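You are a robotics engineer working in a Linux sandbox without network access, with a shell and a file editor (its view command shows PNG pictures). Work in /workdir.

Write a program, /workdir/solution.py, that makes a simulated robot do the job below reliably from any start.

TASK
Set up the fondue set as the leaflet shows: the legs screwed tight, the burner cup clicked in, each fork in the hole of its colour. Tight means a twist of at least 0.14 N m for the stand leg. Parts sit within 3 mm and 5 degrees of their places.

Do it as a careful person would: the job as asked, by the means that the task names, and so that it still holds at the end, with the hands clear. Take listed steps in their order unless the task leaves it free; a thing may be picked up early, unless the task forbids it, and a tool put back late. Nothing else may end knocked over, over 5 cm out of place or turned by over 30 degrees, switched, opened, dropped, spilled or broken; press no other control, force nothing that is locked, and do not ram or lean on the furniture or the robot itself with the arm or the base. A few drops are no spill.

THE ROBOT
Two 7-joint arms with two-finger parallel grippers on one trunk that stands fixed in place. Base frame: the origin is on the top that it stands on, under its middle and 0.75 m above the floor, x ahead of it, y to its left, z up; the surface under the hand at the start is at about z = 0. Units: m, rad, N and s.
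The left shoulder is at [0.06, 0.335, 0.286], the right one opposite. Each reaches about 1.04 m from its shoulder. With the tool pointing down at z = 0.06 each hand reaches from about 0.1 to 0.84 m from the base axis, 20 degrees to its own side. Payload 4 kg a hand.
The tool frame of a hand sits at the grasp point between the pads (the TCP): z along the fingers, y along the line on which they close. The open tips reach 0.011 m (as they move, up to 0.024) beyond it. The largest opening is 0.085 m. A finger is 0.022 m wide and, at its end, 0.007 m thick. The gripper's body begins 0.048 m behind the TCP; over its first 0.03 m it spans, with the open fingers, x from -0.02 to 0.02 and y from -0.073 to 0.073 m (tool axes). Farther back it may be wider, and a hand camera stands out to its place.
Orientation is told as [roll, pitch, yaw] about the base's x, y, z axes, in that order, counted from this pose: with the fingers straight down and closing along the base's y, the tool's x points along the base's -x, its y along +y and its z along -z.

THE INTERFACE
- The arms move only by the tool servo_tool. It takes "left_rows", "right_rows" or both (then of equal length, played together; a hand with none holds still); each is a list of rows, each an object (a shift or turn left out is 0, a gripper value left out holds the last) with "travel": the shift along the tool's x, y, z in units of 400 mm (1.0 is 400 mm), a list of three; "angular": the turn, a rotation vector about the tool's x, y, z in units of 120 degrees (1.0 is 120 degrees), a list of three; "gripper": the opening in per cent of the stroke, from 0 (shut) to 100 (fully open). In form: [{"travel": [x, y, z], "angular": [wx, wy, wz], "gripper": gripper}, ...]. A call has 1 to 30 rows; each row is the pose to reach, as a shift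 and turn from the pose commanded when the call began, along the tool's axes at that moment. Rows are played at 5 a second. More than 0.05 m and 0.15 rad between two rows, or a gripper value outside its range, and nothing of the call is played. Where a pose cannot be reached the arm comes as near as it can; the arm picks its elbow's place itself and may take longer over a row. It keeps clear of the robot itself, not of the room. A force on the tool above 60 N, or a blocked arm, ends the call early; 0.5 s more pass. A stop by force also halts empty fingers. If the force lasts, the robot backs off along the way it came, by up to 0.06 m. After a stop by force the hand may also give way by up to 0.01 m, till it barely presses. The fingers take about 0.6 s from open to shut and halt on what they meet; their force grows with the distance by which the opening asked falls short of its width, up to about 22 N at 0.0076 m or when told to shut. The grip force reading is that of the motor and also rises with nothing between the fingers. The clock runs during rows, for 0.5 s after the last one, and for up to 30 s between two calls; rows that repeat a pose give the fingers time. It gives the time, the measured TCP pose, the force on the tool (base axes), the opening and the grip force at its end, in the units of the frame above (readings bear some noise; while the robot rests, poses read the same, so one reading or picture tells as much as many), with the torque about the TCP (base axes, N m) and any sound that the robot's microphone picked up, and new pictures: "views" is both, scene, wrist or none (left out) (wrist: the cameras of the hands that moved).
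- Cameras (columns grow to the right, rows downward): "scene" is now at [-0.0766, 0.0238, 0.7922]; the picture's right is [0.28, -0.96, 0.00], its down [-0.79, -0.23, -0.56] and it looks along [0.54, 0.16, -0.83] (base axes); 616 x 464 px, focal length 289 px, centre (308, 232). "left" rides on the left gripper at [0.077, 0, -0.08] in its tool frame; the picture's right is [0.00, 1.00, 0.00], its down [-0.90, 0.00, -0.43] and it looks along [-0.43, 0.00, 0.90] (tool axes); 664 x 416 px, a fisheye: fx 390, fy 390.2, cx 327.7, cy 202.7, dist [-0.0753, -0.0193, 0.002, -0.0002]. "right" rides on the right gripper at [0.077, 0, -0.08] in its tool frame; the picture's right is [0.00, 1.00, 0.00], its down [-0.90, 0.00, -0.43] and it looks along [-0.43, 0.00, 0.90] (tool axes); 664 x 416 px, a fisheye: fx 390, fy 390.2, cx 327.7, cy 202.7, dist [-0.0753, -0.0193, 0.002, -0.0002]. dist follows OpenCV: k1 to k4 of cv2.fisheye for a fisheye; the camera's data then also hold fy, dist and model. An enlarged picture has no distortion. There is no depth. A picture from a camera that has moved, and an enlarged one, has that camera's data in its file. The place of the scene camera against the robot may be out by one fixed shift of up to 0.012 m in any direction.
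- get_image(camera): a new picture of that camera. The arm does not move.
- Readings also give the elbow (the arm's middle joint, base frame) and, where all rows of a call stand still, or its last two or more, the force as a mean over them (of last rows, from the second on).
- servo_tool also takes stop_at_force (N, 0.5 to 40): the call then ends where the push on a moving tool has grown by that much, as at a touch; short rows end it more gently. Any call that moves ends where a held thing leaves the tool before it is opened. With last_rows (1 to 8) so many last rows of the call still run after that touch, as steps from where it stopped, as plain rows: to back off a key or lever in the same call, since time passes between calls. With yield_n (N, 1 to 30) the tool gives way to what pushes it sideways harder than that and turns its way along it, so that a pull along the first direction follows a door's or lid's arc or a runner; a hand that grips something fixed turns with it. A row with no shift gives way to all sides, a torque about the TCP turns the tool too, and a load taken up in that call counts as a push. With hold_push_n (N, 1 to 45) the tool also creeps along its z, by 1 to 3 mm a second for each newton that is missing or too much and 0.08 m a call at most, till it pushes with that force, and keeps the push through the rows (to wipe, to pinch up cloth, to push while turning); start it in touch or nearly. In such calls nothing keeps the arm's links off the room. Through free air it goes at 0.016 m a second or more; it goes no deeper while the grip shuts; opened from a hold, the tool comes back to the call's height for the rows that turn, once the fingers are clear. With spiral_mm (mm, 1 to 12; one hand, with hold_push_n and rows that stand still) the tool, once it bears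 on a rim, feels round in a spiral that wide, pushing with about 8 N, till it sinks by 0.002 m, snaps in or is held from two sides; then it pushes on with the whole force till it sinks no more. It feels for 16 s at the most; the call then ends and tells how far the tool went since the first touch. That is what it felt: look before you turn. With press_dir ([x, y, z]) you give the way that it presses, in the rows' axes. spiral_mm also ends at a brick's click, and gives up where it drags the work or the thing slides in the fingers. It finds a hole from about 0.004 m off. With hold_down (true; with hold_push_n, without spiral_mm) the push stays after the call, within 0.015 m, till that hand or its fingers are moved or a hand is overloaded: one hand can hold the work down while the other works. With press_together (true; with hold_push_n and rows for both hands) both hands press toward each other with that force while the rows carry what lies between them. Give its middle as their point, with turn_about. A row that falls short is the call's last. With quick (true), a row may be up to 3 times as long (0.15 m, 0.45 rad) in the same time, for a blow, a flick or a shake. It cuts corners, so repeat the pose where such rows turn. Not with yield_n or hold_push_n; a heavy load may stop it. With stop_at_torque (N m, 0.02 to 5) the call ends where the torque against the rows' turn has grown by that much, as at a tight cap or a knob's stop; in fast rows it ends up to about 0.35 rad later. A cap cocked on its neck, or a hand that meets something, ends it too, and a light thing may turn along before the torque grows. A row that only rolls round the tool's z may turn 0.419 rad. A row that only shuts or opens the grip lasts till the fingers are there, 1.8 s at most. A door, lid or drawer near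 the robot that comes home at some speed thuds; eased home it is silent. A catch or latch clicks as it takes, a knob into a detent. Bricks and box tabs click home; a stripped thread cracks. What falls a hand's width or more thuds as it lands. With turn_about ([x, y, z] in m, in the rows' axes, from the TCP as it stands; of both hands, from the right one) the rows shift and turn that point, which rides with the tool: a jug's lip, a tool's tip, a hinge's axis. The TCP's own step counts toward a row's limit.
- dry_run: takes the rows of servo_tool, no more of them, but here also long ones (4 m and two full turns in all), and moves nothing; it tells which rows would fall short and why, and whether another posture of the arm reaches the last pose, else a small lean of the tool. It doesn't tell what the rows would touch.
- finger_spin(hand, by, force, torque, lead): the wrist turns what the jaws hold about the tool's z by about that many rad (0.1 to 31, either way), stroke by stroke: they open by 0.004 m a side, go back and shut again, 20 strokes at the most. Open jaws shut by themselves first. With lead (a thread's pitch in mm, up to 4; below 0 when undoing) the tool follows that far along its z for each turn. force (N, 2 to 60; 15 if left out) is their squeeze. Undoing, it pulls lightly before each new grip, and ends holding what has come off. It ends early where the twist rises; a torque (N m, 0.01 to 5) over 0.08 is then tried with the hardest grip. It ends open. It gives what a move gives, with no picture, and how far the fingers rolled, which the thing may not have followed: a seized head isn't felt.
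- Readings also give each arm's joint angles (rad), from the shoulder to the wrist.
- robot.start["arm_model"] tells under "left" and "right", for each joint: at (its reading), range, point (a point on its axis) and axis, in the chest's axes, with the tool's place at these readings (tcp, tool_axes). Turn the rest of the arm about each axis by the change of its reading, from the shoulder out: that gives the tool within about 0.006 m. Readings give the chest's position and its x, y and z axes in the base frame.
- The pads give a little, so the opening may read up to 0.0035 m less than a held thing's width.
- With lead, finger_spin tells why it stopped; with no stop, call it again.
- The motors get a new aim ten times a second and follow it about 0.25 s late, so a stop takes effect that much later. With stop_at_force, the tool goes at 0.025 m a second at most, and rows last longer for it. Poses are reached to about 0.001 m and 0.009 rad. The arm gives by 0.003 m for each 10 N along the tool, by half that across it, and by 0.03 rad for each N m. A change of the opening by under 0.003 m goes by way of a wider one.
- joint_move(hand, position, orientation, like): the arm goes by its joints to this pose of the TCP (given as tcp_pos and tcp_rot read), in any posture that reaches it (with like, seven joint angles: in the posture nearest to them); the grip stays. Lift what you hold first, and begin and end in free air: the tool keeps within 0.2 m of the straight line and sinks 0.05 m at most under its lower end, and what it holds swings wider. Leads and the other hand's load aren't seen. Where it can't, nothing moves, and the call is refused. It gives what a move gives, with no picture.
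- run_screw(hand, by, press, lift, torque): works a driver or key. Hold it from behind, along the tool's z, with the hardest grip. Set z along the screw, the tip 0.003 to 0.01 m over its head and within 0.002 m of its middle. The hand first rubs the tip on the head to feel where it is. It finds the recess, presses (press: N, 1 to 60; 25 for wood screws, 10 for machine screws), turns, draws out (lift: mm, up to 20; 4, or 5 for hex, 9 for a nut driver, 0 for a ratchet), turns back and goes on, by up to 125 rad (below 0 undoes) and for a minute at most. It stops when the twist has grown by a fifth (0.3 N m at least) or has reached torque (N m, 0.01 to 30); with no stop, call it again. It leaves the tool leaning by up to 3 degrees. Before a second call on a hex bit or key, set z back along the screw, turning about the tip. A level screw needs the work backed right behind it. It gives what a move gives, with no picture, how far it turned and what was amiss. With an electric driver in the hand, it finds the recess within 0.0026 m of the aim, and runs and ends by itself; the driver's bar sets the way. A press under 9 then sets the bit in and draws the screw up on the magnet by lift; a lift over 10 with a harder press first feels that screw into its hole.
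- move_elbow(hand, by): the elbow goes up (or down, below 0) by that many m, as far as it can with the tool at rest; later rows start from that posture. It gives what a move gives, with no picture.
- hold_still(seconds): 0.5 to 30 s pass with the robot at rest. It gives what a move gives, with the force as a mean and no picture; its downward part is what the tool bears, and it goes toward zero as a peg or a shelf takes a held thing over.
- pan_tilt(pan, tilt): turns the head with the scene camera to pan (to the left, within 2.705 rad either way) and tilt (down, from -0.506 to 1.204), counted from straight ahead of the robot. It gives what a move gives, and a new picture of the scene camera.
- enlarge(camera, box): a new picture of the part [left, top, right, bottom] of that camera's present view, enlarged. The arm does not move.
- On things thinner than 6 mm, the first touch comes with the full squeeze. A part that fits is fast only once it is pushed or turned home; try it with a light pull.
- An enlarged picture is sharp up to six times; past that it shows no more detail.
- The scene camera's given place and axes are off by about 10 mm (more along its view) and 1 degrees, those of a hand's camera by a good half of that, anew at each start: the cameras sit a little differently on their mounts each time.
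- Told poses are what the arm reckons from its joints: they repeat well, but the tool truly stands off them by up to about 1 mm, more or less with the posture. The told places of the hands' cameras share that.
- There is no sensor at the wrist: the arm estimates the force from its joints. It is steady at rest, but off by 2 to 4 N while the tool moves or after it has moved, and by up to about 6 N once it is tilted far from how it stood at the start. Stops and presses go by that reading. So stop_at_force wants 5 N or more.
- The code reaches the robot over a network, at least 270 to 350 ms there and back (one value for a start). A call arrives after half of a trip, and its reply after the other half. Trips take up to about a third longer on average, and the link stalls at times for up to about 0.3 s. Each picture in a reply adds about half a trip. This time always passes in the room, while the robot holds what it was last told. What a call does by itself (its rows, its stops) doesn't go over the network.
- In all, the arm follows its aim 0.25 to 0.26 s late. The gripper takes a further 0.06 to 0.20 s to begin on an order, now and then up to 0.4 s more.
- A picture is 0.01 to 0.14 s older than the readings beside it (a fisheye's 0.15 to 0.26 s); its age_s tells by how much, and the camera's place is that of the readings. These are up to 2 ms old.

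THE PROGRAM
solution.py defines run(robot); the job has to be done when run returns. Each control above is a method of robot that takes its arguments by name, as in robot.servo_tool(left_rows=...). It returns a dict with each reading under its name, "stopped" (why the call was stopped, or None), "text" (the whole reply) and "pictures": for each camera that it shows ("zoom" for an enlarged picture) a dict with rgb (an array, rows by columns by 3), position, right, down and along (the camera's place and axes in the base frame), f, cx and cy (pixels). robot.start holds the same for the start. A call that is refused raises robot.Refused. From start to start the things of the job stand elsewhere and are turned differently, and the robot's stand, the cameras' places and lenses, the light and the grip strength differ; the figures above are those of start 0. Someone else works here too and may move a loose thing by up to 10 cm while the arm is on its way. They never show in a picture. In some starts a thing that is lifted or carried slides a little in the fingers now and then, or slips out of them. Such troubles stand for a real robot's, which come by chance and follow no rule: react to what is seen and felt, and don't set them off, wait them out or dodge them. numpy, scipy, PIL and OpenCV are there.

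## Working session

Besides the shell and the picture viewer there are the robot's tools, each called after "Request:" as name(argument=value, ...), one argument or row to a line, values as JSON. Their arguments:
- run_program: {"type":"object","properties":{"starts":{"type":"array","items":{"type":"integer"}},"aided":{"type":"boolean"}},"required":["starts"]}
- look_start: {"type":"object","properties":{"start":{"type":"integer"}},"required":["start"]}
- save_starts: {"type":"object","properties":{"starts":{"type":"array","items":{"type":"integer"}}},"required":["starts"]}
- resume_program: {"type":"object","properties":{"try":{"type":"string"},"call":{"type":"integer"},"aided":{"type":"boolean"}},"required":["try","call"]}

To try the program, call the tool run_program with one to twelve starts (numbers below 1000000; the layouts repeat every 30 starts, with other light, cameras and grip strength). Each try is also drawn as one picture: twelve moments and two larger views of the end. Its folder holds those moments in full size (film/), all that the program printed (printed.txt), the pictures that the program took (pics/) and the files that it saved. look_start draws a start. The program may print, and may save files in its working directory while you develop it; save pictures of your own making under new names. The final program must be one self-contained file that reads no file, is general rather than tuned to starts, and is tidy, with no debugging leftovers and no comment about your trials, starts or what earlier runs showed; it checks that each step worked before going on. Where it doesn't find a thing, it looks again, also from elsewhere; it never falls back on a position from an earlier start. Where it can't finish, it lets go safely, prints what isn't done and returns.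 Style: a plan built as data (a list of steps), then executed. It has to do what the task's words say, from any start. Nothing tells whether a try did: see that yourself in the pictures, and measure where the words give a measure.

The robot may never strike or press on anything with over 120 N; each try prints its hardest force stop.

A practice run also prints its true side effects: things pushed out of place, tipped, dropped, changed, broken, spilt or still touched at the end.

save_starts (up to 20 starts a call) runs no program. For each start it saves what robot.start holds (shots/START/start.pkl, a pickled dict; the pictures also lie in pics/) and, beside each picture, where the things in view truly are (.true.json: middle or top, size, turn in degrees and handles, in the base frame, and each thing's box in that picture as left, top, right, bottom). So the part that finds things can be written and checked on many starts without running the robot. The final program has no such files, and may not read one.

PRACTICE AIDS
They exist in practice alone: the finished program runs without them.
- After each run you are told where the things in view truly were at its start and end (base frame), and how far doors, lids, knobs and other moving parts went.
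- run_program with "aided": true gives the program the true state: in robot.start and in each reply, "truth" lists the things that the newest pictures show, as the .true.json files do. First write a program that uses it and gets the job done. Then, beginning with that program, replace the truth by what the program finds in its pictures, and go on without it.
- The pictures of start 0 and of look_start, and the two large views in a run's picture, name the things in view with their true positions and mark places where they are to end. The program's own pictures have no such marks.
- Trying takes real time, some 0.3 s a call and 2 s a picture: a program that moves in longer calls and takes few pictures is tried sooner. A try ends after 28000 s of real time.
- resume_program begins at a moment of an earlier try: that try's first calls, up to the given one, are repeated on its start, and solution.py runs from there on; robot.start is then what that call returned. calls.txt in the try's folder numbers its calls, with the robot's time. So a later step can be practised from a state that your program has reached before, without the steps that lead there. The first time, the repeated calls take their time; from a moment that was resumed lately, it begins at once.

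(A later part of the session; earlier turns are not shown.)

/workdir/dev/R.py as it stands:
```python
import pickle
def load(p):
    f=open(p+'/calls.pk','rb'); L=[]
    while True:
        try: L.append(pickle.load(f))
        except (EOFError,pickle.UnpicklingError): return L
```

Request:
run_program(
  starts=[1,4,6,9,11,12,14,15,17,18,20,21],
  aided=true,
)

```text
start 1: the program ran to its end; ended at 1829 s after 814 calls; force stops 0; side effects: none; picture: runs/029_start1/film.png
truly, at the start (base frame, m): red fondue fork middle [0.381, -0.188, 0.022], turned -89.0 degrees; yellow fondue fork middle [0.379, -0.092, 0.022], turned -89.0 degrees; green fondue fork middle [0.381, -0.252, 0.022], turned -89.0 degrees; blue fondue fork middle [0.38, -0.156, 0.022], turned -89.0 degrees; white fondue fork middle [0.38, -0.124, 0.022], turned -89.0 degrees; purple fondue fork middle [0.381, -0.22, 0.022], turned -89.0 degrees; fuel tin middle [0.237, -0.04, 0.019], turned 94.0 degrees; burner damper middle [0.286, -0.345, 0.009], turned 148.0 degrees; pot ring middle [0.319, 0.36, 0.008], turned -80.0 degrees; fondue pot middle [0.566, 0.473, 0.031], turned 100.0 degrees; dip crock middle [0.178, 0.536, 0.029], turned -73.0 degrees; fondue lid middle [0.427, -0.39, 0.019], turned 99.0 degrees; stand leg middle [0.201, 0.288, 0.047], turned 63.0 degrees; stand leg middle [0.216, -0.206, 0.047], turned 9.0 degrees; stand leg middle [0.107, 0.056, 0.047], turned 38.0 degrees; burner cup middle [0.235, 0.049, 0.012], turned -11.0 degrees
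truly, at the end (base frame, m): red fondue fork middle [0.317, -0.015, 0.115], turned -114.0 degrees; yellow fondue fork middle [0.349, -0.015, 0.115], turned 28.0 degrees; green fondue fork middle [0.379, -0.015, 0.115], turned 18.0 degrees; blue fondue fork middle [0.41, -0.016, 0.115], turned 37.0 degrees; white fondue fork middle [0.441, -0.016, 0.115], turned 48.0 degrees; purple fondue fork middle [0.472, -0.015, 0.115], turned 9.0 degrees; fuel tin middle [0.396, 0.14, 0.041], turned 154.0 degrees; burner damper middle [0.395, 0.14, 0.062], turned -102.0 degrees; pot ring middle [0.414, 0.14, 0.106], turned -91.0 degrees; fondue pot middle [0.385, 0.17, 0.136], turned 110.0 degrees; dip crock middle [0.396, 0.14, 0.149], turned -120.0 degrees; fondue lid middle [0.396, 0.139, 0.191], turned -141.0 degrees; stand leg middle [0.471, 0.14, 0.065], turned 53.0 degrees; stand leg middle [0.358, 0.075, 0.065], turned 54.0 degrees; stand leg middle [0.359, 0.205, 0.065], turned -17.0 degrees; burner cup middle [0.396, 0.14, 0.03], turned -18.0 degrees
Setback (put on the second leg): the second leg has slipped from the fingers.
Setback (click the burner cup in): the burner cup has slipped from the fingers.
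Setback (put the pot ring on the legs): the pot ring has slipped from the fingers.
Setback (put the pot on the ring): the pot has slipped from the fingers.
Setback (put the red fork into its hole): the red fork has slipped from the fingers.

start 4: the program ran to its end; ended at 2146 s after 924 calls; force stops 0; side effects: none; picture: runs/029_start4/film.png
truly, at the start (base frame, m): red fondue fork middle [0.439, -0.429, 0.022], turned -89.0 degrees; yellow fondue fork middle [0.437, -0.333, 0.022], turned -89.0 degrees; green fondue fork middle [0.44, -0.493, 0.022], turned -89.0 degrees; blue fondue fork middle [0.438, -0.397, 0.022], turned -89.0 degrees; white fondue fork middle [0.437, -0.365, 0.022], turned -89.0 degrees; purple fondue fork middle [0.439, -0.461, 0.022], turned -89.0 degrees; fuel tin middle [0.181, -0.569, 0.019], turned 26.0 degrees; burner damper middle [0.255, -0.346, 0.009], turned 74.0 degrees; pot ring middle [0.142, 0.164, 0.008], turned 120.0 degrees; fondue pot middle [0.561, 0.298, 0.031], turned 122.0 degrees; dip crock middle [0.34, 0.37, 0.029], turned -44.0 degrees; fondue lid middle [0.432, -0.607, 0.019], turned -80.0 degrees; stand leg middle [0.255, -0.054, 0.047], turned 90.0 degrees; stand leg middle [0.128, -0.112, 0.047], turned -90.0 degrees; stand leg middle [0.343, 0.091, 0.047], turned -130.0 degrees; burner cup middle [0.236, -0.455, 0.012], turned -34.0 degrees
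truly, at the end (base frame, m): red fondue fork middle [0.318, -0.214, 0.115], turned 46.0 degrees; yellow fondue fork middle [0.348, -0.215, 0.115], turned 31.0 degrees; green fondue fork middle [0.379, -0.214, 0.115], turned 136.0 degrees; blue fondue fork middle [0.411, -0.214, 0.115], turned 31.0 degrees; white fondue fork middle [0.442, -0.214, 0.115], turned 29.0 degrees; purple fondue fork middle [0.472, -0.215, 0.115], turned 13.0 degrees; burner damper middle [0.396, -0.059, 0.062], turned 157.0 degrees; pot ring middle [0.386, -0.043, 0.106], turned 30.0 degrees; fondue pot middle [0.384, -0.029, 0.136], turned 110.0 degrees; dip crock middle [0.396, -0.059, 0.149], turned -149.0 degrees; fondue lid middle [0.395, -0.059, 0.191], turned -6.0 degrees; stand leg middle [0.358, -0.124, 0.065], turned 74.0 degrees; stand leg middle [0.358, 0.006, 0.065], turned 127.0 degrees; stand leg middle [0.47, -0.059, 0.065], turned -161.0 degrees; burner cup middle [0.395, -0.059, 0.03], turned 23.0 degrees
Setback (put on the third leg): the third leg has slipped from the fingers.
Setback (put on the third leg): no way was found to take hold of the third leg.
Setback (click the burner cup in): the burner cup has slipped from the fingers.
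Setback (put the damper on the tin): the damper has slipped from the fingers.
Setback (put the pot ring on the legs): the pot ring has slipped from the fingers.
Setback (put the green fork into its hole): the green fork has slipped from the fingers.

start 6: the program ran to its end; ended at 1881 s after 814 calls; force stops 0; side effects: none; picture: runs/029_start6/film.png
truly, at the start (base frame, m): red fondue fork middle [0.405, -0.404, 0.022], turned -88.0 degrees; yellow fondue fork middle [0.402, -0.308, 0.022], turned -88.0 degrees; green fondue fork middle [0.407, -0.468, 0.022], turned -88.0 degrees; blue fondue fork middle [0.404, -0.372, 0.022], turned -88.0 degrees; white fondue fork middle [0.403, -0.34, 0.022], turned -88.0 degrees; purple fondue fork middle [0.406, -0.436, 0.022], turned -88.0 degrees; fuel tin middle [0.223, -0.296, 0.019], turned -96.0 degrees; burner damper middle [0.168, -0.455, 0.009], turned -146.0 degrees; pot ring middle [0.176, 0.13, 0.008], turned -175.0 degrees; fondue pot middle [0.424, 0.169, 0.031], turned 84.0 degrees; dip crock middle [0.249, 0.33, 0.029], turned 150.0 degrees; fondue lid middle [0.438, -0.615, 0.019], turned 142.0 degrees; stand leg middle [0.2, -0.118, 0.047], turned 172.0 degrees; stand leg middle [0.254, -0.097, 0.047], turned -115.0 degrees; stand leg middle [0.228, -0.043, 0.047], turned -3.0 degrees; burner cup middle [0.186, -0.213, 0.012], turned -158.0 degrees
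truly, at the end (base frame, m): red fondue fork middle [0.318, -0.214, 0.115], turned 34.0 degrees; yellow fondue fork middle [0.349, -0.214, 0.115], turned 46.0 degrees; green fondue fork middle [0.38, -0.214, 0.115], turned 30.0 degrees; blue fondue fork middle [0.41, -0.215, 0.115], turned 31.0 degrees; white fondue fork middle [0.441, -0.214, 0.115], turned 30.0 degrees; purple fondue fork middle [0.472, -0.215, 0.115], turned 23.0 degrees; fuel tin middle [0.395, -0.06, 0.041], turned -36.0 degrees; burner damper middle [0.395, -0.059, 0.062], turned -120.0 degrees; pot ring middle [0.385, -0.075, 0.106], turned 150.0 degrees; fondue pot middle [0.384, -0.029, 0.136], turned 109.0 degrees; dip crock middle [0.395, -0.059, 0.149], turned 130.0 degrees; fondue lid middle [0.396, -0.06, 0.191], turned -143.0 degrees; stand leg middle [0.358, 0.005, 0.065], turned -159.0 degrees; stand leg middle [0.47, -0.06, 0.065], turned -70.0 degrees; stand leg middle [0.358, -0.125, 0.065], turned -48.0 degrees; burner cup middle [0.395, -0.06, 0.03], turned -115.0 degrees
Setback (put the damper on the tin): the damper has slipped from the fingers.
Setback (put the pot ring on the legs): the pot ring has slipped from the fingers.
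Setback (put the pot on the ring): the pot has slipped from the fingers.
Setback (put the crock into the pot): the crock has slipped from the fingers.
Setback (put the purple fork into its hole): the purple fork has slipped from the fingers.

start 9: the program ran to its end; ended at 2114 s after 759 calls; force stops 0; side effects: none; picture: runs/029_start9/film.png
truly, at the start (base frame, m): red fondue fork middle [0.399, -0.29, 0.022], turned -85.0 degrees; yellow fondue fork middle [0.391, -0.194, 0.022], turned -85.0 degrees; green fondue fork middle [0.404, -0.354, 0.022], turned -85.0 degrees; blue fondue fork middle [0.396, -0.258, 0.022], turned -85.0 degrees; white fondue fork middle [0.393, -0.226, 0.022], turned -85.0 degrees; purple fondue fork middle [0.402, -0.322, 0.022], turned -85.0 degrees; fuel tin middle [0.191, -0.343, 0.019], turned 125.0 degrees; burner damper middle [0.302, -0.439, 0.009], turned 11.0 degrees; pot ring middle [0.298, 0.264, 0.008], turned -89.0 degrees; fondue pot middle [0.455, 0.297, 0.031], turned 96.0 degrees; dip crock middle [0.251, 0.432, 0.029], turned 96.0 degrees; fondue lid middle [0.451, -0.471, 0.019], turned -10.0 degrees; stand leg middle [0.167, -0.006, 0.047], turned -6.0 degrees; stand leg middle [0.248, 0.031, 0.047], turned -8.0 degrees; stand leg middle [0.177, 0.096, 0.047], turned 33.0 degrees; burner cup middle [0.088, -0.146, 0.012], turned -102.0 degrees
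truly, at the end (base frame, m): red fondue fork middle [0.319, -0.114, 0.115], turned 46.0 degrees; yellow fondue fork middle [0.351, -0.114, 0.115], turned 11.0 degrees; green fondue fork middle [0.381, -0.114, 0.115], turned 31.0 degrees; blue fondue fork middle [0.412, -0.114, 0.115], turned 39.0 degrees; white fondue fork middle [0.443, -0.114, 0.115], turned -43.0 degrees; purple fondue fork middle [0.474, -0.114, 0.115], turned 16.0 degrees; fuel tin middle [0.398, 0.041, 0.041], turned 95.0 degrees; burner damper middle [0.51, -0.405, 0.009], turned 3.0 degrees; pot ring middle [0.298, 0.264, 0.008], turned -89.0 degrees; fondue pot middle [0.455, 0.297, 0.031], turned 96.0 degrees; dip crock middle [0.251, 0.432, 0.029], turned 96.0 degrees; fondue lid middle [0.451, -0.471, 0.019], turned -10.0 degrees; stand leg middle [0.36, 0.106, 0.065], turned -51.0 degrees; stand leg middle [0.36, -0.024, 0.065], turned -24.0 degrees; stand leg middle [0.473, 0.041, 0.065], turned -33.0 degrees; burner cup middle [0.398, 0.041, 0.03], turned -28.0 degrees
Setback (put the damper on the tin): the damper has slipped from the fingers.
Setback (put the damper on the tin): no way was found to take hold of the damper.
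Setback (put the damper on the tin): no way was found to take hold of the damper.
Setback (put the damper on the tin): no way was found to take hold of the damper.
Setback (put the damper on the tin): no way was found to take hold of the damper.
Setback (put the damper on the tin): no way was found to take hold of the damper.
Setback (put the damper on the tin): no way was found to take hold of the damper.
Setback (put the damper on the tin): no way was found to take hold of the damper.
Setback (put the white fork into its hole): the white fork has slipped from the fingers.
Setback (put the white fork into its hole): the right arm was stopped: stopped (right hand): the held thing left the tool; the commanded pose is now the measured one.

start 11: the program ran to its end; ended at 2687 s after 1077 calls; force stops 0; side effects: none; picture: runs/029_start11/film.png
truly, at the start (base frame, m): red fondue fork middle [0.433, -0.376, 0.022], turned -115.0 degrees; yellow fondue fork middle [0.473, -0.289, 0.022], turned -115.0 degrees; green fondue fork middle [0.406, -0.434, 0.022], turned -115.0 degrees; blue fondue fork middle [0.446, -0.347, 0.022], turned -115.0 degrees; white fondue fork middle [0.46, -0.318, 0.022], turned -115.0 degrees; purple fondue fork middle [0.419, -0.405, 0.022], turned -115.0 degrees; fuel tin middle [0.252, -0.372, 0.019], turned -120.0 degrees; burner damper middle [0.13, -0.503, 0.009], turned -44.0 degrees; pot ring middle [0.293, 0.221, 0.008], turned -88.0 degrees; fondue pot middle [0.448, 0.205, 0.031], turned 84.0 degrees; dip crock middle [0.478, 0.415, 0.029], turned -7.0 degrees; fondue lid middle [0.39, -0.572, 0.019], turned -176.0 degrees; stand leg middle [0.075, 0.189, 0.047], turned 4.0 degrees; stand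 leg middle [0.242, -0.22, 0.047], turned 164.0 degrees; stand leg middle [0.236, 0.028, 0.047], turned -71.0 degrees; burner cup middle [0.21, -0.073, 0.012], turned 97.0 degrees
truly, at the end (base frame, m): red fondue fork middle [0.317, -0.165, 0.115], turned 31.0 degrees; yellow fondue fork middle [0.348, -0.165, 0.115], turned 150.0 degrees; green fondue fork middle [0.379, -0.165, 0.115], turned 61.0 degrees; blue fondue fork middle [0.453, -0.362, 0.022], turned -109.0 degrees; white fondue fork middle [0.48, -0.334, 0.022], turned -122.0 degrees; purple fondue fork middle [0.472, -0.165, 0.115], turned -167.0 degrees; fuel tin middle [0.395, -0.009, 0.041], turned -128.0 degrees; burner damper middle [0.381, -0.287, 0.009], turned -76.0 degrees; pot ring middle [0.293, 0.221, 0.008], turned -88.0 degrees; fondue pot middle [0.448, 0.205, 0.031], turned 84.0 degrees; dip crock middle [0.478, 0.415, 0.029], turned -7.0 degrees; fondue lid middle [0.39, -0.572, 0.019], turned -176.0 degrees; stand leg middle [0.358, 0.055, 0.065], turned 37.0 degrees; stand leg middle [0.357, -0.075, 0.065], turned -166.0 degrees; stand leg middle [0.47, -0.01, 0.065], turned -26.0 degrees; burner cup middle [0.395, -0.01, 0.03], turned 92.0 degrees
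Setback (put on the third leg): the third leg has slipped from the fingers.
Setback (click the burner cup in): the burner cup has slipped from the fingers.
Setback (put the damper on the tin): the damper has slipped from the fingers.
Setback (put the damper on the tin): no way was found to take hold of the damper.
Setback (put the damper on the tin): no way was found to take hold of the damper.
Setback (put the damper on the tin): no way was found to take hold of the damper.
Setback (put the damper on the tin): no way was found to take hold of the damper.
Setback (put the damper on the tin): no way was found to take hold of the damper.
Setback (put the damper on the tin): no way was found to take hold of the damper.
Setback (put the damper on the tin): no way was found to take hold of the damper.
Setback (put the green fork into its hole): the green fork has slipped from the fingers.
Setback (put the blue fork into its hole): the fingers met something on their way to the blue fork.
Setback (put the blue fork into its hole): the fingers met something on their way to the blue fork.
Setback (put the blue fork into its hole): the fingers met something on their way to the blue fork.
Setback (put the blue fork into its hole): the fingers met something on their way to the blue fork.
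Setback (put the blue fork into its hole): the fingers met something on their way to the blue fork.
Setback (put the blue fork into its hole): the fingers met something on their way to the blue fork.
Setback (put the blue fork into its hole): the fingers met something on their way to the blue fork.
Setback (put the blue fork into its hole): the fingers met something on their way to the blue fork.
Setback (put the white fork into its hole): the white fork does not stay where it is seen.
Setback (put the white fork into its hole): the white fork does not stay where it is seen.
Setback (put the white fork into its hole): the white fork does not stay where it is seen.
Setback (put the white fork into its hole): the white fork does not stay where it is seen.
Setback (put the white fork into its hole): the white fork does not stay where it is seen.
Setback (put the white fork into its hole): the white fork does not stay where it is seen.
Setback (put the white fork into its hole): the white fork does not stay where it is seen.
Setback (put the white fork into its hole): the white fork does not stay where it is seen.

start 12: the program ran to its end; ended at 1990 s after 849 calls; force stops 0; side effects: none; picture: runs/029_start12/film.png
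truly, at the start (base frame, m): red fondue fork middle [0.402, -0.381, 0.022], turned -90.0 degrees; yellow fondue fork middle [0.402, -0.285, 0.022], turned -90.0 degrees; green fondue fork middle [0.402, -0.445, 0.022], turned -90.0 degrees; blue fondue fork middle [0.402, -0.349, 0.022], turned -90.0 degrees; white fondue fork middle [0.402, -0.317, 0.022], turned -90.0 degrees; purple fondue fork middle [0.402, -0.413, 0.022], turned -90.0 degrees; fuel tin middle [0.072, -0.219, 0.019], turned -116.0 degrees; burner damper middle [0.551, -0.532, 0.009], turned -173.0 degrees; pot ring middle [0.223, 0.159, 0.008], turned 61.0 degrees; fondue pot middle [0.472, 0.172, 0.031], turned 90.0 degrees; dip crock middle [0.39, 0.401, 0.029], turned -163.0 degrees; fondue lid middle [0.263, -0.565, 0.019], turned -160.0 degrees; stand leg middle [0.214, 0.305, 0.047], turned -42.0 degrees; stand leg middle [0.273, -0.326, 0.047], turned -77.0 degrees; stand leg middle [0.227, -0.121, 0.047], turned 179.0 degrees; burner cup middle [0.231, -0.211, 0.012], turned -177.0 degrees
truly, at the end (base frame, m): red fondue fork middle [0.316, -0.214, 0.115], turned 46.0 degrees; yellow fondue fork middle [0.347, -0.215, 0.115], turned 12.0 degrees; green fondue fork middle [0.379, -0.215, 0.115], turned 34.0 degrees; blue fondue fork middle [0.41, -0.215, 0.115], turned 137.0 degrees; white fondue fork middle [0.441, -0.215, 0.115], turned 40.0 degrees; purple fondue fork middle [0.471, -0.215, 0.115], turned 13.0 degrees; burner damper middle [0.395, -0.06, 0.062], turned -62.0 degrees; pot ring middle [0.386, -0.045, 0.106], turned 30.0 degrees; fondue pot middle [0.384, -0.03, 0.136], turned 110.0 degrees; dip crock middle [0.395, -0.061, 0.149], turned 78.0 degrees; fondue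 lid middle [0.394, -0.06, 0.191], turned -41.0 degrees; stand leg middle [0.47, -0.06, 0.065], turned -103.0 degrees; stand leg middle [0.357, 0.005, 0.065], turned -92.0 degrees; stand leg middle [0.357, -0.125, 0.065], turned -167.0 degrees; burner cup middle [0.395, -0.06, 0.03], turned 168.0 degrees
Setback (put the fuel tin into the cup): the fuel tin has slipped from the fingers.
Setback (put the damper on the tin): the damper has slipped from the fingers.
Setback (put the pot on the ring): the pot has slipped from the fingers.
Setback (put the blue fork into its hole): the blue fork has slipped from the fingers.

start 14: the program ran to its end; ended at 1809 s after 822 calls; force stops 0; side effects: none; picture: runs/029_start14/film.png
truly, at the start (base frame, m): red fondue fork middle [0.455, -0.418, 0.022], turned -91.0 degrees; yellow fondue fork middle [0.457, -0.322, 0.022], turned -91.0 degrees; green fondue fork middle [0.454, -0.482, 0.022], turned -91.0 degrees; blue fondue fork middle [0.455, -0.386, 0.022], turned -91.0 degrees; white fondue fork middle [0.456, -0.354, 0.022], turned -91.0 degrees; purple fondue fork middle [0.454, -0.45, 0.022], turned -91.0 degrees; fuel tin middle [0.157, -0.128, 0.019], turned 165.0 degrees; burner damper middle [0.175, -0.338, 0.009], turned -60.0 degrees; pot ring middle [0.169, 0.115, 0.008], turned 103.0 degrees; fondue pot middle [0.395, 0.198, 0.031], turned -167.0 degrees; dip crock middle [0.361, 0.364, 0.029], turned -174.0 degrees; fondue lid middle [0.541, -0.593, 0.019], turned 165.0 degrees; stand leg middle [0.241, -0.15, 0.047], turned 145.0 degrees; stand leg middle [0.249, -0.06, 0.047], turned 160.0 degrees; stand leg middle [0.145, -0.249, 0.047], turned 138.0 degrees; burner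 cup middle [0.286, -0.511, 0.012], turned 157.0 degrees
truly, at the end (base frame, m): red fondue fork middle [0.316, -0.214, 0.115], turned -20.0 degrees; yellow fondue fork middle [0.348, -0.215, 0.115], turned 30.0 degrees; green fondue fork middle [0.378, -0.215, 0.115], turned 46.0 degrees; blue fondue fork middle [0.41, -0.215, 0.115], turned -21.0 degrees; white fondue fork middle [0.44, -0.215, 0.115], turned 29.0 degrees; purple fondue fork middle [0.471, -0.215, 0.115], turned 14.0 degrees; fuel tin middle [0.393, -0.059, 0.041], turned -109.0 degrees; burner damper middle [0.393, -0.059, 0.062], turned -75.0 degrees; pot ring middle [0.384, -0.044, 0.106], turned 30.0 degrees; fondue pot middle [0.381, -0.029, 0.136], turned 111.0 degrees; dip crock middle [0.393, -0.06, 0.149], turned 81.0 degrees; fondue lid middle [0.393, -0.059, 0.191], turned -75.0 degrees; stand leg middle [0.356, -0.125, 0.065], turned 160.0 degrees; stand leg middle [0.468, -0.06, 0.065], turned 129.0 degrees; stand leg middle [0.356, 0.005, 0.065], turned 139.0 degrees; burner cup middle [0.393, -0.06, 0.03], turned -143.0 degrees
Setback (put the fuel tin into the cup): the fuel tin has slipped from the fingers.
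Setback (put the pot ring on the legs): the pot ring has slipped from the fingers.
Setback (put the pot on the ring): the pot has slipped from the fingers.
Setback (put the red fork into its hole): the red fork has slipped from the fingers.

start 15: the program ran to its end; ended at 2131 s after 927 calls; force stops 0; side effects: none; picture: runs/029_start15/film.png
truly, at the start (base frame, m): red fondue fork middle [0.426, -0.291, 0.022], turned -90.0 degrees; yellow fondue fork middle [0.426, -0.195, 0.022], turned -90.0 degrees; green fondue fork middle [0.426, -0.355, 0.022], turned -90.0 degrees; blue fondue fork middle [0.426, -0.259, 0.022], turned -90.0 degrees; white fondue fork middle [0.426, -0.227, 0.022], turned -90.0 degrees; purple fondue fork middle [0.426, -0.323, 0.022], turned -90.0 degrees; fuel tin middle [0.12, -0.098, 0.019], turned -35.0 degrees; burner damper middle [0.179, -0.27, 0.009], turned 13.0 degrees; pot ring middle [0.298, 0.253, 0.008], turned 85.0 degrees; fondue pot middle [0.457, 0.267, 0.031], turned 84.0 degrees; dip crock middle [0.24, 0.478, 0.029], turned -172.0 degrees; fondue lid middle [0.38, -0.488, 0.019], turned 142.0 degrees; stand leg middle [0.225, -0.063, 0.047], turned 146.0 degrees; stand leg middle [0.195, 0.111, 0.047], turned -33.0 degrees; stand leg middle [0.125, 0.194, 0.047], turned -98.0 degrees; burner cup middle [0.264, -0.201, 0.012], turned -155.0 degrees
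truly, at the end (base frame, m): red fondue fork middle [0.316, -0.115, 0.115], turned 32.0 degrees; yellow fondue fork middle [0.348, -0.115, 0.115], turned 28.0 degrees; green fondue fork middle [0.379, -0.114, 0.115], turned 29.0 degrees; blue fondue fork middle [0.409, -0.114, 0.115], turned 30.0 degrees; white fondue fork middle [0.441, -0.115, 0.115], turned 117.0 degrees; purple fondue fork middle [0.471, -0.114, 0.115], turned 14.0 degrees; fuel tin middle [0.395, 0.04, 0.041], turned -21.0 degrees; burner damper middle [0.395, 0.04, 0.062], turned 17.0 degrees; pot ring middle [0.385, 0.056, 0.106], turned 30.0 degrees; fondue pot middle [0.383, 0.071, 0.136], turned 110.0 degrees; dip crock middle [0.395, 0.041, 0.149], turned 55.0 degrees; fondue lid middle [0.395, 0.042, 0.191], turned -174.0 degrees; stand leg middle [0.357, -0.025, 0.065], turned 175.0 degrees; stand leg middle [0.47, 0.04, 0.065], turned -33.0 degrees; stand leg middle [0.358, 0.105, 0.065], turned -112.0 degrees; burner cup middle [0.395, 0.04, 0.03], turned -91.0 degrees
Setback (click the burner cup in): the burner cup has slipped from the fingers.
Setback (put the damper on the tin): the damper has slipped from the fingers.
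Setback (put the pot ring on the legs): the pot ring has slipped from the fingers.
Setback (put the crock into the pot): the crock has slipped from the fingers.
Setback (put the white fork into its hole): the white fork has slipped from the fingers.
Setback (put the white fork into its hole): the fingers did not close on the white fork.
Setback (put the white fork into its hole): the fingers did not close on the white fork.

start 17: the program ran to its end; ended at 1730 s after 781 calls; force stops 0; side effects: none; picture: runs/029_start17/film.png
truly, at the start (base frame, m): red fondue fork middle [0.398, -0.427, 0.022], turned -77.0 degrees; yellow fondue fork middle [0.376, -0.333, 0.022], turned -77.0 degrees; green fondue fork middle [0.413, -0.489, 0.022], turned -77.0 degrees; blue fondue fork middle [0.391, -0.395, 0.022], turned -77.0 degrees; white fondue fork middle [0.384, -0.364, 0.022], turned -77.0 degrees; purple fondue fork middle [0.406, -0.458, 0.022], turned -77.0 degrees; fuel tin middle [0.238, -0.512, 0.019], turned -36.0 degrees; burner damper middle [0.424, -0.614, 0.009], turned 138.0 degrees; pot ring middle [0.276, 0.151, 0.008], turned 82.0 degrees; fondue pot middle [0.516, 0.257, 0.031], turned 148.0 degrees; dip crock middle [0.225, 0.331, 0.029], turned -103.0 degrees; fondue lid middle [0.094, -0.454, 0.019], turned 8.0 degrees; stand leg middle [0.096, 0.002, 0.047], turned -142.0 degrees; stand leg middle [0.254, 0.01, 0.047], turned -91.0 degrees; stand leg middle [0.223, -0.178, 0.047], turned -151.0 degrees; burner cup middle [0.128, -0.233, 0.012], turned -179.0 degrees
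truly, at the end (base frame, m): red fondue fork middle [0.316, -0.216, 0.115], turned 48.0 degrees; yellow fondue fork middle [0.348, -0.215, 0.115], turned 45.0 degrees; green fondue fork middle [0.378, -0.215, 0.115], turned 29.0 degrees; blue fondue fork middle [0.41, -0.216, 0.115], turned 22.0 degrees; white fondue fork middle [0.44, -0.215, 0.115], turned 29.0 degrees; purple fondue fork middle [0.472, -0.215, 0.115], turned 14.0 degrees; fuel tin middle [0.394, -0.06, 0.041], turned -5.0 degrees; burner damper middle [0.394, -0.06, 0.062], turned -162.0 degrees; pot ring middle [0.386, -0.044, 0.106], turned 30.0 degrees; fondue pot middle [0.384, -0.03, 0.136], turned 110.0 degrees; dip crock middle [0.395, -0.06, 0.149], turned -103.0 degrees; fondue lid middle [0.394, -0.06, 0.191], turned -13.0 degrees; stand leg middle [0.357, 0.005, 0.065], turned 157.0 degrees; stand leg middle [0.47, -0.06, 0.065], turned -137.0 degrees; stand leg middle [0.357, -0.125, 0.065], turned -122.0 degrees; burner cup middle [0.395, -0.06, 0.03], turned -165.0 degrees
Setback (click the burner cup in): the burner cup has slipped from the fingers.
Setback (put the pot on the ring): the pot has slipped from the fingers.
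Setback (put the lid on): the lid has slipped from the fingers.
Setback (put the blue fork into its hole): the blue fork has slipped from the fingers.

start 18: the program ran to its end; ended at 2147 s after 906 calls; force stops 0; side effects: none; picture: runs/029_start18/film.png
truly, at the start (base frame, m): red fondue fork middle [0.398, -0.233, 0.022], turned -91.0 degrees; yellow fondue fork middle [0.4, -0.137, 0.022], turned -91.0 degrees; green fondue fork middle [0.397, -0.297, 0.022], turned -91.0 degrees; blue fondue fork middle [0.399, -0.201, 0.022], turned -91.0 degrees; white fondue fork middle [0.399, -0.169, 0.022], turned -91.0 degrees; purple fondue fork middle [0.398, -0.265, 0.022], turned -91.0 degrees; fuel tin middle [0.383, -0.443, 0.019], turned 166.0 degrees; burner damper middle [0.517, -0.384, 0.009], turned 135.0 degrees; pot ring middle [0.267, 0.351, 0.008], turned 130.0 degrees; fondue pot middle [0.484, 0.466, 0.031], turned 6.0 degrees; dip crock middle [0.285, 0.55, 0.029], turned 95.0 degrees; fondue lid middle [0.194, -0.429, 0.019], turned 144.0 degrees; stand leg middle [0.246, -0.061, 0.047], turned 136.0 degrees; stand leg middle [0.204, 0.057, 0.047], turned 125.0 degrees; stand leg middle [0.188, -0.024, 0.047], turned 67.0 degrees; burner cup middle [0.226, -0.176, 0.012], turned -111.0 degrees
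truly, at the end (base frame, m): red fondue fork middle [0.317, -0.065, 0.115], turned 45.0 degrees; yellow fondue fork middle [0.348, -0.064, 0.115], turned 29.0 degrees; green fondue fork middle [0.379, -0.064, 0.115], turned 18.0 degrees; blue fondue fork middle [0.41, -0.065, 0.115], turned 29.0 degrees; white fondue fork middle [0.44, -0.064, 0.115], turned -99.0 degrees; purple fondue fork middle [0.472, -0.065, 0.115], turned -17.0 degrees; fuel tin middle [0.395, 0.09, 0.041], turned -163.0 degrees; burner damper middle [0.394, 0.09, 0.062], turned -120.0 degrees; pot ring middle [0.386, 0.074, 0.106], turned 150.0 degrees; fondue pot middle [0.383, 0.119, 0.136], turned 111.0 degrees; dip crock middle [0.394, 0.088, 0.149], turned -54.0 degrees; fondue lid middle [0.393, 0.088, 0.191], turned 133.0 degrees; stand leg middle [0.357, 0.156, 0.065], turned -164.0 degrees; stand leg middle [0.357, 0.026, 0.065], turned 109.0 degrees; stand leg middle [0.469, 0.091, 0.065], turned 96.0 degrees; burner cup middle [0.394, 0.091, 0.03], turned -80.0 degrees
Setback (put the fuel tin into the cup): the fuel tin has slipped from the fingers.
Setback (put the fuel tin into the cup): the fuel tin does not stay where it is seen.
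Setback (put the damper on the tin): the damper has slipped from the fingers.
Setback (put the crock into the pot): the crock has slipped from the fingers.
Setback (put the white fork into its hole): the white fork has slipped from the fingers.
Setback (put the purple fork into its hole): the fingers met something on their way to the purple fork.
Setback (put the purple fork into its hole): the fingers met something on their way to the purple fork.
Setback (put the purple fork into its hole): the fingers met something on their way to the purple fork.
Setback (put the purple fork into its hole): the fingers met something on their way to the purple fork.

start 20: the program ran to its end; ended at 1031 s after 447 calls; force stops 0; side effects: none; picture: runs/029_start20/film.png
truly, at the start (base frame, m): red fondue fork middle [0.331, -0.388, 0.022], turned -97.0 degrees; yellow fondue fork middle [0.343, -0.293, 0.022], turned -97.0 degrees; green fondue fork middle [0.322, -0.452, 0.022], turned -97.0 degrees; blue fondue fork middle [0.335, -0.356, 0.022], turned -97.0 degrees; white fondue fork middle [0.339, -0.325, 0.022], turned -97.0 degrees; purple fondue fork middle [0.327, -0.42, 0.022], turned -97.0 degrees; fuel tin middle [0.18, -0.36, 0.019], turned -123.0 degrees; burner damper middle [0.033, -0.2, 0.009], turned 69.0 degrees; pot ring middle [0.278, 0.25, 0.008], turned -81.0 degrees; fondue pot middle [0.489, 0.365, 0.031], turned 102.0 degrees; dip crock middle [0.223, 0.431, 0.029], turned -79.0 degrees; fondue lid middle [0.14, -0.486, 0.019], turned -11.0 degrees; stand leg middle [0.131, -0.101, 0.047], turned 117.0 degrees; stand leg middle [0.138, 0.193, 0.047], turned -120.0 degrees; stand leg middle [0.143, 0.296, 0.047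], turned 34.0 degrees; burner cup middle [0.096, 0.04, 0.012], turned -92.0 degrees
truly, at the end (base frame, m): red fondue fork middle [0.268, -0.165, 0.115], turned 29.0 degrees; yellow fondue fork middle [0.297, -0.165, 0.115], turned 29.0 degrees; green fondue fork middle [0.329, -0.165, 0.115], turned 63.0 degrees; blue fondue fork middle [0.36, -0.166, 0.115], turned 30.0 degrees; white fondue fork middle [0.39, -0.166, 0.115], turned 29.0 degrees; purple fondue fork middle [0.422, -0.166, 0.115], turned 15.0 degrees; fuel tin middle [0.18, -0.36, 0.019], turned -123.0 degrees; burner damper middle [0.033, -0.2, 0.009], turned 69.0 degrees; pot ring middle [0.278, 0.25, 0.008], turned -81.0 degrees; fondue pot middle [0.489, 0.365, 0.031], turned 102.0 degrees; dip crock middle [0.223, 0.431, 0.029], turned -79.0 degrees; fondue lid middle [0.14, -0.486, 0.019], turned -11.0 degrees; stand leg middle [0.307, -0.075, 0.065], turned 146.0 degrees; stand leg middle [0.056, 0.25, 0.01], turned 90.0 degrees; stand leg middle [0.143, 0.296, 0.047], turned 34.0 degrees; burner cup middle [0.096, 0.04, 0.012], turned -92.0 degrees
Setback (put on the second leg): the second leg has slipped from the fingers.
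Setback (put on the second leg): no way was found to take hold of the second leg.
Setback (put on the second leg): no way was found to take hold of the second leg.
Setback (put on the second leg): no way was found to take hold of the second leg.
Setback (put on the second leg): no way was found to take hold of the second leg.
Setback (put on the second leg): no way was found to take hold of the second leg.
Setback (put on the second leg): no way was found to take hold of the second leg.
Setback (put on the second leg): no way was found to take hold of the second leg.
Setback (put the green fork into its hole): the green fork has slipped from the fingers.
Setback (put the green fork into its hole): the fingers met something on their way to the green fork.
Setback (put the green fork into its hole): the fingers met something on their way to the green fork.

start 21: the program ran to its end; ended at 1757 s after 780 calls; force stops 0; side effects: none; picture: runs/029_start21/film.png
truly, at the start (base frame, m): red fondue fork middle [0.426, -0.391, 0.022], turned -90.0 degrees; yellow fondue fork middle [0.426, -0.295, 0.022], turned -90.0 degrees; green fondue fork middle [0.426, -0.455, 0.022], turned -90.0 degrees; blue fondue fork middle [0.426, -0.359, 0.022], turned -90.0 degrees; white fondue fork middle [0.426, -0.327, 0.022], turned -90.0 degrees; purple fondue fork middle [0.426, -0.423, 0.022], turned -90.0 degrees; fuel tin middle [0.283, -0.347, 0.019], turned -76.0 degrees; burner damper middle [0.492, -0.531, 0.009], turned 171.0 degrees; pot ring middle [0.308, 0.172, 0.008], turned 105.0 degrees; fondue pot middle [0.534, 0.26, 0.031], turned 83.0 degrees; dip crock middle [0.306, 0.379, 0.029], turned -122.0 degrees; fondue lid middle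 [0.161, -0.479, 0.019], turned -51.0 degrees; stand leg middle [0.232, -0.284, 0.047], turned -163.0 degrees; stand leg middle [0.078, 0.024, 0.047], turned 84.0 degrees; stand leg middle [0.061, 0.15, 0.047], turned 65.0 degrees; burner cup middle [0.179, -0.057, 0.012], turned -85.0 degrees
truly, at the end (base frame, m): red fondue fork middle [0.318, -0.215, 0.115], turned 15.0 degrees; yellow fondue fork middle [0.349, -0.216, 0.115], turned 30.0 degrees; green fondue fork middle [0.38, -0.215, 0.115], turned 32.0 degrees; blue fondue fork middle [0.41, -0.216, 0.115], turned -21.0 degrees; white fondue fork middle [0.441, -0.215, 0.115], turned 11.0 degrees; purple fondue fork middle [0.472, -0.215, 0.115], turned 12.0 degrees; fuel tin middle [0.395, -0.06, 0.041], turned 14.0 degrees; burner damper middle [0.395, -0.06, 0.062], turned -129.0 degrees; pot ring middle [0.386, -0.075, 0.106], turned 150.0 degrees; fondue pot middle [0.385, -0.029, 0.136], turned 108.0 degrees; dip crock middle [0.395, -0.06, 0.149], turned -122.0 degrees; fondue lid middle [0.394, -0.061, 0.191], turned -81.0 degrees; stand leg middle [0.357, -0.125, 0.065], turned -164.0 degrees; stand leg middle [0.357, 0.005, 0.065], turned 24.0 degrees; stand leg middle [0.47, -0.06, 0.065], turned -40.0 degrees; burner cup middle [0.395, -0.06, 0.03], turned -40.0 degrees
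Setback (put the pot ring on the legs): the pot ring has slipped from the fingers.
Setback (put the pot on the ring): the pot has slipped from the fingers.
Setback (put the crock into the pot): the crock has slipped from the fingers.
Setback (put the red fork into its hole): the red fork has slipped from the fingers.
```

```bash
cd /workdir; cat dev/seg.sh; grep -h INJECT runs/029_start*/out.txt | cut -c1-110; dev/seg.sh 029 9 'INJECT damper' 40
```

```text
#!/bin/bash
# seg.sh run start pattern [n]: the log from a pattern on, condensed
awk -v p="$3" '$0~p{f=1} f' /workdir/runs/$1_start$2/out.txt | grep -v 'stops so far: [0-9]*, the hardest at [0-9]* N$' | grep -v '^   track_board' | sed -E 's/( [0-9]\.[0-9]{2}\/[0-9]+){3,}$//; s/stops so far: [0-9]+, the hardest at [0-9]+ N \| //; s/ cpu [0-9.]+ *$//; s/Setback \([^)]*\)/SB/' | cut -c1-170 | uniq | head -${4:-40}
  INJECT second leg lift #118 at [-198.2  146.4  199.8] lean 1
  INJECT burner cup lift #312 at [-152.4 -100.5  141.2] lean 7
  INJECT pot ring lift #424 at [-70.9 165.9 139.9] lean 6
  INJECT pot way #483 at [ 82.5 120.7 210.1] lean 8
  INJECT red fork way #595 at [ -71.7 -164.2  189.8] lean 87
  INJECT third leg lift #199 at [-346.2  193.2  170.7] lean 12
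  INJECT burner cup way #329 at [-154.6  -53.0  170.4] lean 16
  INJECT damper over #436 at [  7.5 -16.9 164.1] lean 0
  INJECT green fork lift #605 at [  76.8 -452.2  119.6] lean 87
  INJECT fuel tin way #308 at [-132.5  -65.9  190.0] lean 13
  INJECT damper way #428 at [ 108.1 -318.8  150.4] lean 10
  INJECT pot way #511 at [  5.8   6.9 210.4] lean 10
  INJECT blue fork lift #721 at [  53.0 -270.7  139.3] lean 95
  INJECT fuel tin over #307 at [ 24.0  -8.5 185.6] lean 0
  INJECT pot ring lift #421 at [-211.3  124.9  144.5] lean 2
  INJECT pot lift #476 at [ 66.1 244.1 199.4] lean 6
  INJECT red fork lift #588 at [  93.1 -343.9  115.7] lean 77
  INJECT burner cup lift #295 at [-137.1 -192.8  141.6] lean 11
  INJECT pot ring lift #445 at [-87.3 237.8 151.4] lean 2
  INJECT crock way #531 at [-101.4  415.7  210.0] lean 13
  INJECT white fork way #751 at [  78.3 -263.2  149.5] lean 88
  INJECT burner cup way #286 at [-159.4  -44.9  170.3] lean 8
  INJECT pot lift #429 at [ 71.3 320.3 179.3] lean 3
  INJECT lid over #518 at [ 12.4   5.4 256.2] lean 0
  INJECT blue fork over #670 at [  34.8 -158.3  299.6] lean 1
  INJECT fuel tin way #301 at [  -9.2 -482.1  190.4] lean 7
  INJECT damper way #415 at [  92.0 -544.3  149.0] lean 4
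  INJECT crock over #529 at [-55.8  -6.8 270.1] lean 0
  INJECT white fork way #751 at [  46.5 -158.8  250.2] lean 81
  INJECT second leg lift #122 at [-228.3  216.4  200.8] lean 2
  INJECT green fork lift #242 at [  22.8 -454.6  118.1] lean 83
  INJECT pot ring lift #359 at [-81.0 184.4 148.2] lean 7
  INJECT pot lift #414 at [191.6 276.1 162.5] lean 18
  INJECT crock lift #471 at [-33.5 422.9 184.4] lean 5
  INJECT red fork way #553 at [  59.1 -311.6  150.0] lean 89
  INJECT third leg lift #207 at [-293.2  -59.5  169.8] lean 12
  INJECT burner cup way #369 at [-132.8 -333.4  169.4] lean 4
  INJECT damper over #463 at [ -2.6 -15.0 163.8] lean 0
  INJECT pot ring lift #528 at [-172.1  233.6  124.1] lean 3
  INJECT green fork lift #759 at [  95.0 -437.3  120.4] lean 85
  INJECT pot ring way #383 at [-119.3  135.6  190.2] lean 29
  INJECT pot lift #439 at [ 79.6 153.0 170.6] lean 6
  INJECT crock lift #498 at [-92.9 367.0 183.7] lean 24
  INJECT purple fork way #740 at [  71.3 -231.6  170.6] lean 80
  INJECT white fork lift #618 at [  40.4 -273.9  125.9] lean 83
```

```bash
cd /workdir; dev/seg.sh 029 11 'INJECT damper' 30; dev/seg.sh 029 20 'INJECT second' 25; cat dev/J.py; cat dev/C.py
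```

```text
  INJECT damper over #436 at [  7.5 -16.9 164.1] lean 0
!! SB: the damper has slipped from the fingers.
   search #449 found []
   locate #449 damper search 0.00 -> 0.00 None at None
   search #456 found []
   search #456 found [] 0.73/44 0.43/44
   locate #456 damper search 0.00 -> 0.68 err [151.8 338.8  21.8] lean 68.1/180 at [131.1  62.5  28.1]
   choose_carry #456 NONE
   choose_carry #456 left cost 10.5 tilt 0.38 at [524.5  51.7  27.4]
   review #460 0.00 None [damper MOVED None] 0.32/63
   search #467 found []
   locate #467 damper search 0.00 -> 0.00 None at None
   search #474 found [] 0.22/76
   search #474 found []
   locate #474 damper search 0.00 -> 0.62 err [166.2 303.2  18.9] lean 99.9/180 at [145.2  26.9  29.1]
   choose_carry #474 NONE
!! SB: no way was found to take hold of the damper.
   choose_carry #476 NONE
!! SB: no way was found to take hold of the damper.
   choose_carry #478 NONE
!! SB: no way was found to take hold of the damper.
   choose_carry #480 NONE
!! SB: no way was found to take hold of the damper.
   choose_carry #482 NONE
!! SB: no way was found to take hold of the damper.
   choose_carry #484 NONE
!! SB: no way was found to take hold of the damper.
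   choose_carry #486 NONE
!! SB: no way was found to take hold of the damper.
!! HOPELESS put the damper on the tin it failed too often
  INJECT second leg lift #122 at [-228.3  216.4  200.8] lean 2
 # 123 servo_tool 339.4 heard: thud
!! SB: the second leg has slipped from the fingers.
   search #138 found []
   search #138 found ['second leg']
   locate #138 second leg search 0.75 -> 0.76 err [-1.0 -0.4  0.8] lean 93.4/93 at [-281.1  258.0   11.4]
   choose_carry #138 NONE
!! SB: no way was found to take hold of the second leg.
   choose_carry #142 NONE
!! SB: no way was found to take hold of the second leg.
   choose_carry #144 NONE
!! SB: no way was found to take hold of the second leg.
   choose_carry #146 NONE
!! SB: no way was found to take hold of the second leg.
   choose_carry #148 NONE
!! SB: no way was found to take hold of the second leg.
   choose_carry #150 NONE
!! SB: no way was found to take hold of the second leg.
   choose_carry #152 NONE
!! SB: no way was found to take hold of the second leg.
!! HOPELESS put on the second leg it failed too often
== put the red fork into its hole #153 t 428.2
   choose_carry #153 right cost 3.3 tilt 0.38 at [ 242.9 -375.8   22.0]
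   review #156 0.79 err [ 0.3 -0.6 -0.0] lean 90.0/90 
   pinpoint #158 True [ 0.4 -0.2  0.2 -0.3 -0.1 -0.0] err [ 0.6 -0.5  0.2] lean 89.7/90 0.93/95
# a Job in the state of a logged moment, on the kinematic mock
from C import *
for f in ('d_hand','e_plan','g_job','h_run'): exec(open(f'/workdir/src/{f}.py').read())
from mock import Mock
np.set_printoptions(precision=1,suppress=True,linewidth=200)
def job_at(r,n,after=True):
    r=Run(r) if isinstance(r,str) else r
    m=Mock(globals(),r.start); job=Job(m,PLAN); k=n
    while isinstance(r.calls[k][3],str) or 'left_tcp_pos' not in r.calls[k][3]: k-=1
    for h in m.q: m.q[h]=np.array(r.calls[k][3][h+'_joint angles']); m.op[h]=r.calls[k][3][h+'_opening']
    job.link.readings=m.reply()
    c=[c for c in r.cases if c[1]>n][0] if after else [c for c in r.cases if c[1]<=n][-1]
    b=job.bench; b.board.pose=c[2][0][1]; b.leaflet.pose=c[2][1][1]; b.room=room(b.board.pose); b.holes=dict(zip(FORKS,HOLES))
    for nm,*rest in c[2][2:]: p=job.parts[nm]; p.pose,p.sure,p.lost_at,p.fitted,p.fallen=rest
    return job
def why(job,part,goals,holds=None):
    for hand in job.hands:
        ob=job.obstacles(hand,part); k=part.kind; out={}
        for hi,hold in enumerate([k.hold,*k.spares]):
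            for tilt in sorted(TILTS+STEEP_TILTS):
                for tool in grasps(part,hold,tilt):
                    sl=np.arccos(np.clip(-tool[:3,2]@part.pose[:3,2],-1,1)); balls=gripper_balls(hold.width+hold.slack)
                    own=Obstacles(part.solids()+[TABLE]).gaps(carried(tool,balls)).min()
                    st='own' if own<.0008 else 'obst' if ob.gaps(carried(tool,balls)).min()<.001 else 'arm' if not len(hand.options([tool,backed(tool),raised(tool,.13)],ob)[1]) else 'way' if not pick_choices(hand,part,hold,tool,ob) else 'place' if goals and not any(place_choices(hand,hold,g@inverse(part.pose)@tool,rise_from(k,g),ob) for g in goals) else 'OK'
                    out.setdefault((round(sl,1)),{}).setdefault(st,0); out[round(sl,1)][st]+=1
        print(hand.name,' '.join('%s:%s'%(s,','.join('%s%d'%kv for kv in v.items())) for s,v in sorted(out.items()) if s<1.75))
# replay of logged Bench calls
import os,sys; os.environ['OMP_NUM_THREADS']='1'; os.environ['OPENBLAS_NUM_THREADS']='1'
sys.path.insert(0,'/workdir/dev')
from S import *
from R import load
from PIL import Image
cv2.setNumThreads(1)
KINDS={'first leg':LEG,'second leg':LEG,'third leg':LEG,**{k.name:k for k in [CUP,TIN,DAMPER,RING,POT,CROCK,LID,*FORKS]}}
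_TN={'leg':'stand leg','damper':'burner damper','pot':'fondue pot','crock':'dip crock','lid':'fondue lid'}
class Run:
    def __init__(s,name):
        s.name=name; s.dir=f'/workdir/runs/{name}'; L=load(s.dir); s.start=L[0]; s.calls={r[0]:r for r in L[1:]}
        for c,p in s.start['pictures'].items(): p['rgb']=np.array(Image.open(glob.glob(f'{s.dir}/pics/000_{c}.png')[0]).convert('RGB'))
        s.files=dict(zip([r[0] for r in L[1:] if r[1]=='enlarge'],sorted(glob.glob(s.dir+'/pics/*_zoom.png'),key=lambda f:int(os.path.basename(f).split('_')[0]))))
        s.cases=[]; f=open(s.dir+'/cases.pk','rb')
        while True:
            try: s.cases.append(pickle.load(f))
            except (EOFError,pickle.UnpicklingError): break
    def pic(s,e,LN):
        _,n,lens,carrier,opening,mount,wood,fingers=e
        d=dict(s.calls[n][3]['cams']['zoom']); d['rgb']=np.array(Image.open(s.files[n]).convert('RGB'))
        LN[lens].mount.values=mount.copy(); LN[lens].wood=wood
        p=Picture(d,LN[lens],carrier,opening); p.fingers=[Solid(*f) for f in fingers]; p.n=n; p.truth=s.calls[n][3].get('truth'); return p
    def case(s,c):
        name,n,parts,args,truth=c; LN=lenses(s.start)
        b=Bench([Part(nm,KINDS[nm],*rest) for nm,*rest in parts[2:]]); b.board.pose=parts[0][1]; b.leaflet.pose=parts[1][1]; b.room=room(b.board.pose)
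        def dec(x):
            if isinstance(x,tuple) and x[0]=='pic': return s.pic(x,LN)
            if isinstance(x,tuple) and x[0]=='part': return [p for p in b.parts if p.name==x[1]][0]
            if isinstance(x,list): return [dec(y) for y in x]
            return x
        return b,dec(args),truth
    def get(s,name,n): return s.case([c for c in s.cases if c[0]==name and c[1]==n][0])
    def all(s,name,part=None):
        return [c for c in s.cases if c[0]==name and (part is None or any(isinstance(a,tuple) and a[0]=='part' and part in a[1] for a in c[3]))]
def tof(kind,pose,truth):
    b=kind.balls()[:,:3]; c=(b.max(0)+b.min(0))/2
    if kind in FORKS: c=np.array([0,0,.0885])
    name=_TN.get(kind.name,kind.name.replace(' fork',' fondue fork'))
    ts=[t for t in truth or [] if t['name']==name]
    if not ts or pose is None: return None,np.full(3,np.nan)
    cs=[apply(pose@turn(Z,a),c) for a in (around(3) if kind is RING else [0])]
    t,c=min(((t,c) for t in ts for c in cs),key=lambda tc:np.linalg.norm(tc[0]['centre']-tc[1]))
    return t,(c-t['centre'])*1e3
def runs(prefix): return sorted([os.path.basename(d) for d in glob.glob(f'/workdir/runs/{prefix}_start*')],key=lambda n:int(n.split('start')[1]))
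def save(ims,path='/tmp/v.png',cols=3,size=520):
    ims=[cv2.resize(i,(size,size),interpolation=cv2.INTER_AREA) for i in ims]
    while len(ims)%cols: ims.append(np.zeros_like(ims[0]))
    Image.fromarray(np.vstack([np.hstack(ims[i:i+cols]) for i in range(0,len(ims),cols)])).save(path)
```

```bash
cd /workdir; dev/seg.sh 029 9 'damper on the tin' 40; grep -n 'INJECT\|thud' runs/029_start9/out.txt
```

```text
== put the damper on the tin #310 t 966.1
   choose_carry #310 right cost 2.4 tilt 0.20 at [ 301.0 -438.6    0.0]
   review #315 0.87 err [-0.1  0.3  0.0] lean 0.0/0  0.87/70
   pinpoint #317 True [-0.2 -0.1  0.0  0.0  0.0  0.0] err [-0.3  0.2  0.0] lean 0.0/0 0.99/69
!! SB: the damper has slipped from the fingers.
   grip #326 0.0000 -> 0.0241 21.6 N
   search #333 found []
   locate #333 damper search 0.00 -> 0.00 None at None
   search #339 found []
   locate #339 damper search 0.00 -> 0.00 None at None
   search #347 found []
   locate #347 damper search 0.00 -> 0.00 None at None
   search #354 found []
   locate #354 damper search 0.00 -> 0.00 None at None
   search #362 found []
   locate #362 damper search 0.00 -> 0.00 None at None
   search #374 found []
   search #374 found [] 0.23/47 0.34/71
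   locate #374 damper search 0.00 -> 0.00 None at None
   search #382 found []
   locate #382 damper search 0.00 -> 0.00 None at None
   search #390 found []
   locate #390 damper search 0.00 -> 0.00 None at None
   search #398 found []
   search #398 found [] 0.15/74 0.13/79
   search #398 found []
   locate #398 damper search 0.00 -> 0.61 err [-471.9  332.1 -592.1] lean 61.0/67 at [-337.3  -40.8   69.4]
   choose_carry #398 NONE
   choose_carry #398 right cost 13.8 tilt 0.55 at [61.9  2.2 68.5]
 # 399 servo_tool 1281.2 heard: thud
   review #404 0.00 None [damper MOVED None] 0.22/51
   search #413 found []
   locate #413 damper search 0.00 -> 0.00 None at None
   search #423 found [] 0.21/68 0.21/52
   search #423 found []
   search #423 found [] 0.11/74 0.22/69
   locate #423 damper search 0.00 -> 0.00 None at None
   search #431 found ['damper'] 0.81/72
   locate #431 damper search 0.81 -> 0.00 None at None
   search #437 found []
189: # 399 servo_tool 1281.2 heard: thud
303:  INJECT white fork lift #618 at [  40.4 -273.9  125.9] lean 83
313: # 647 joint_move 1868.6 heard: thud | stopped (right hand): the held thing left the tool
```

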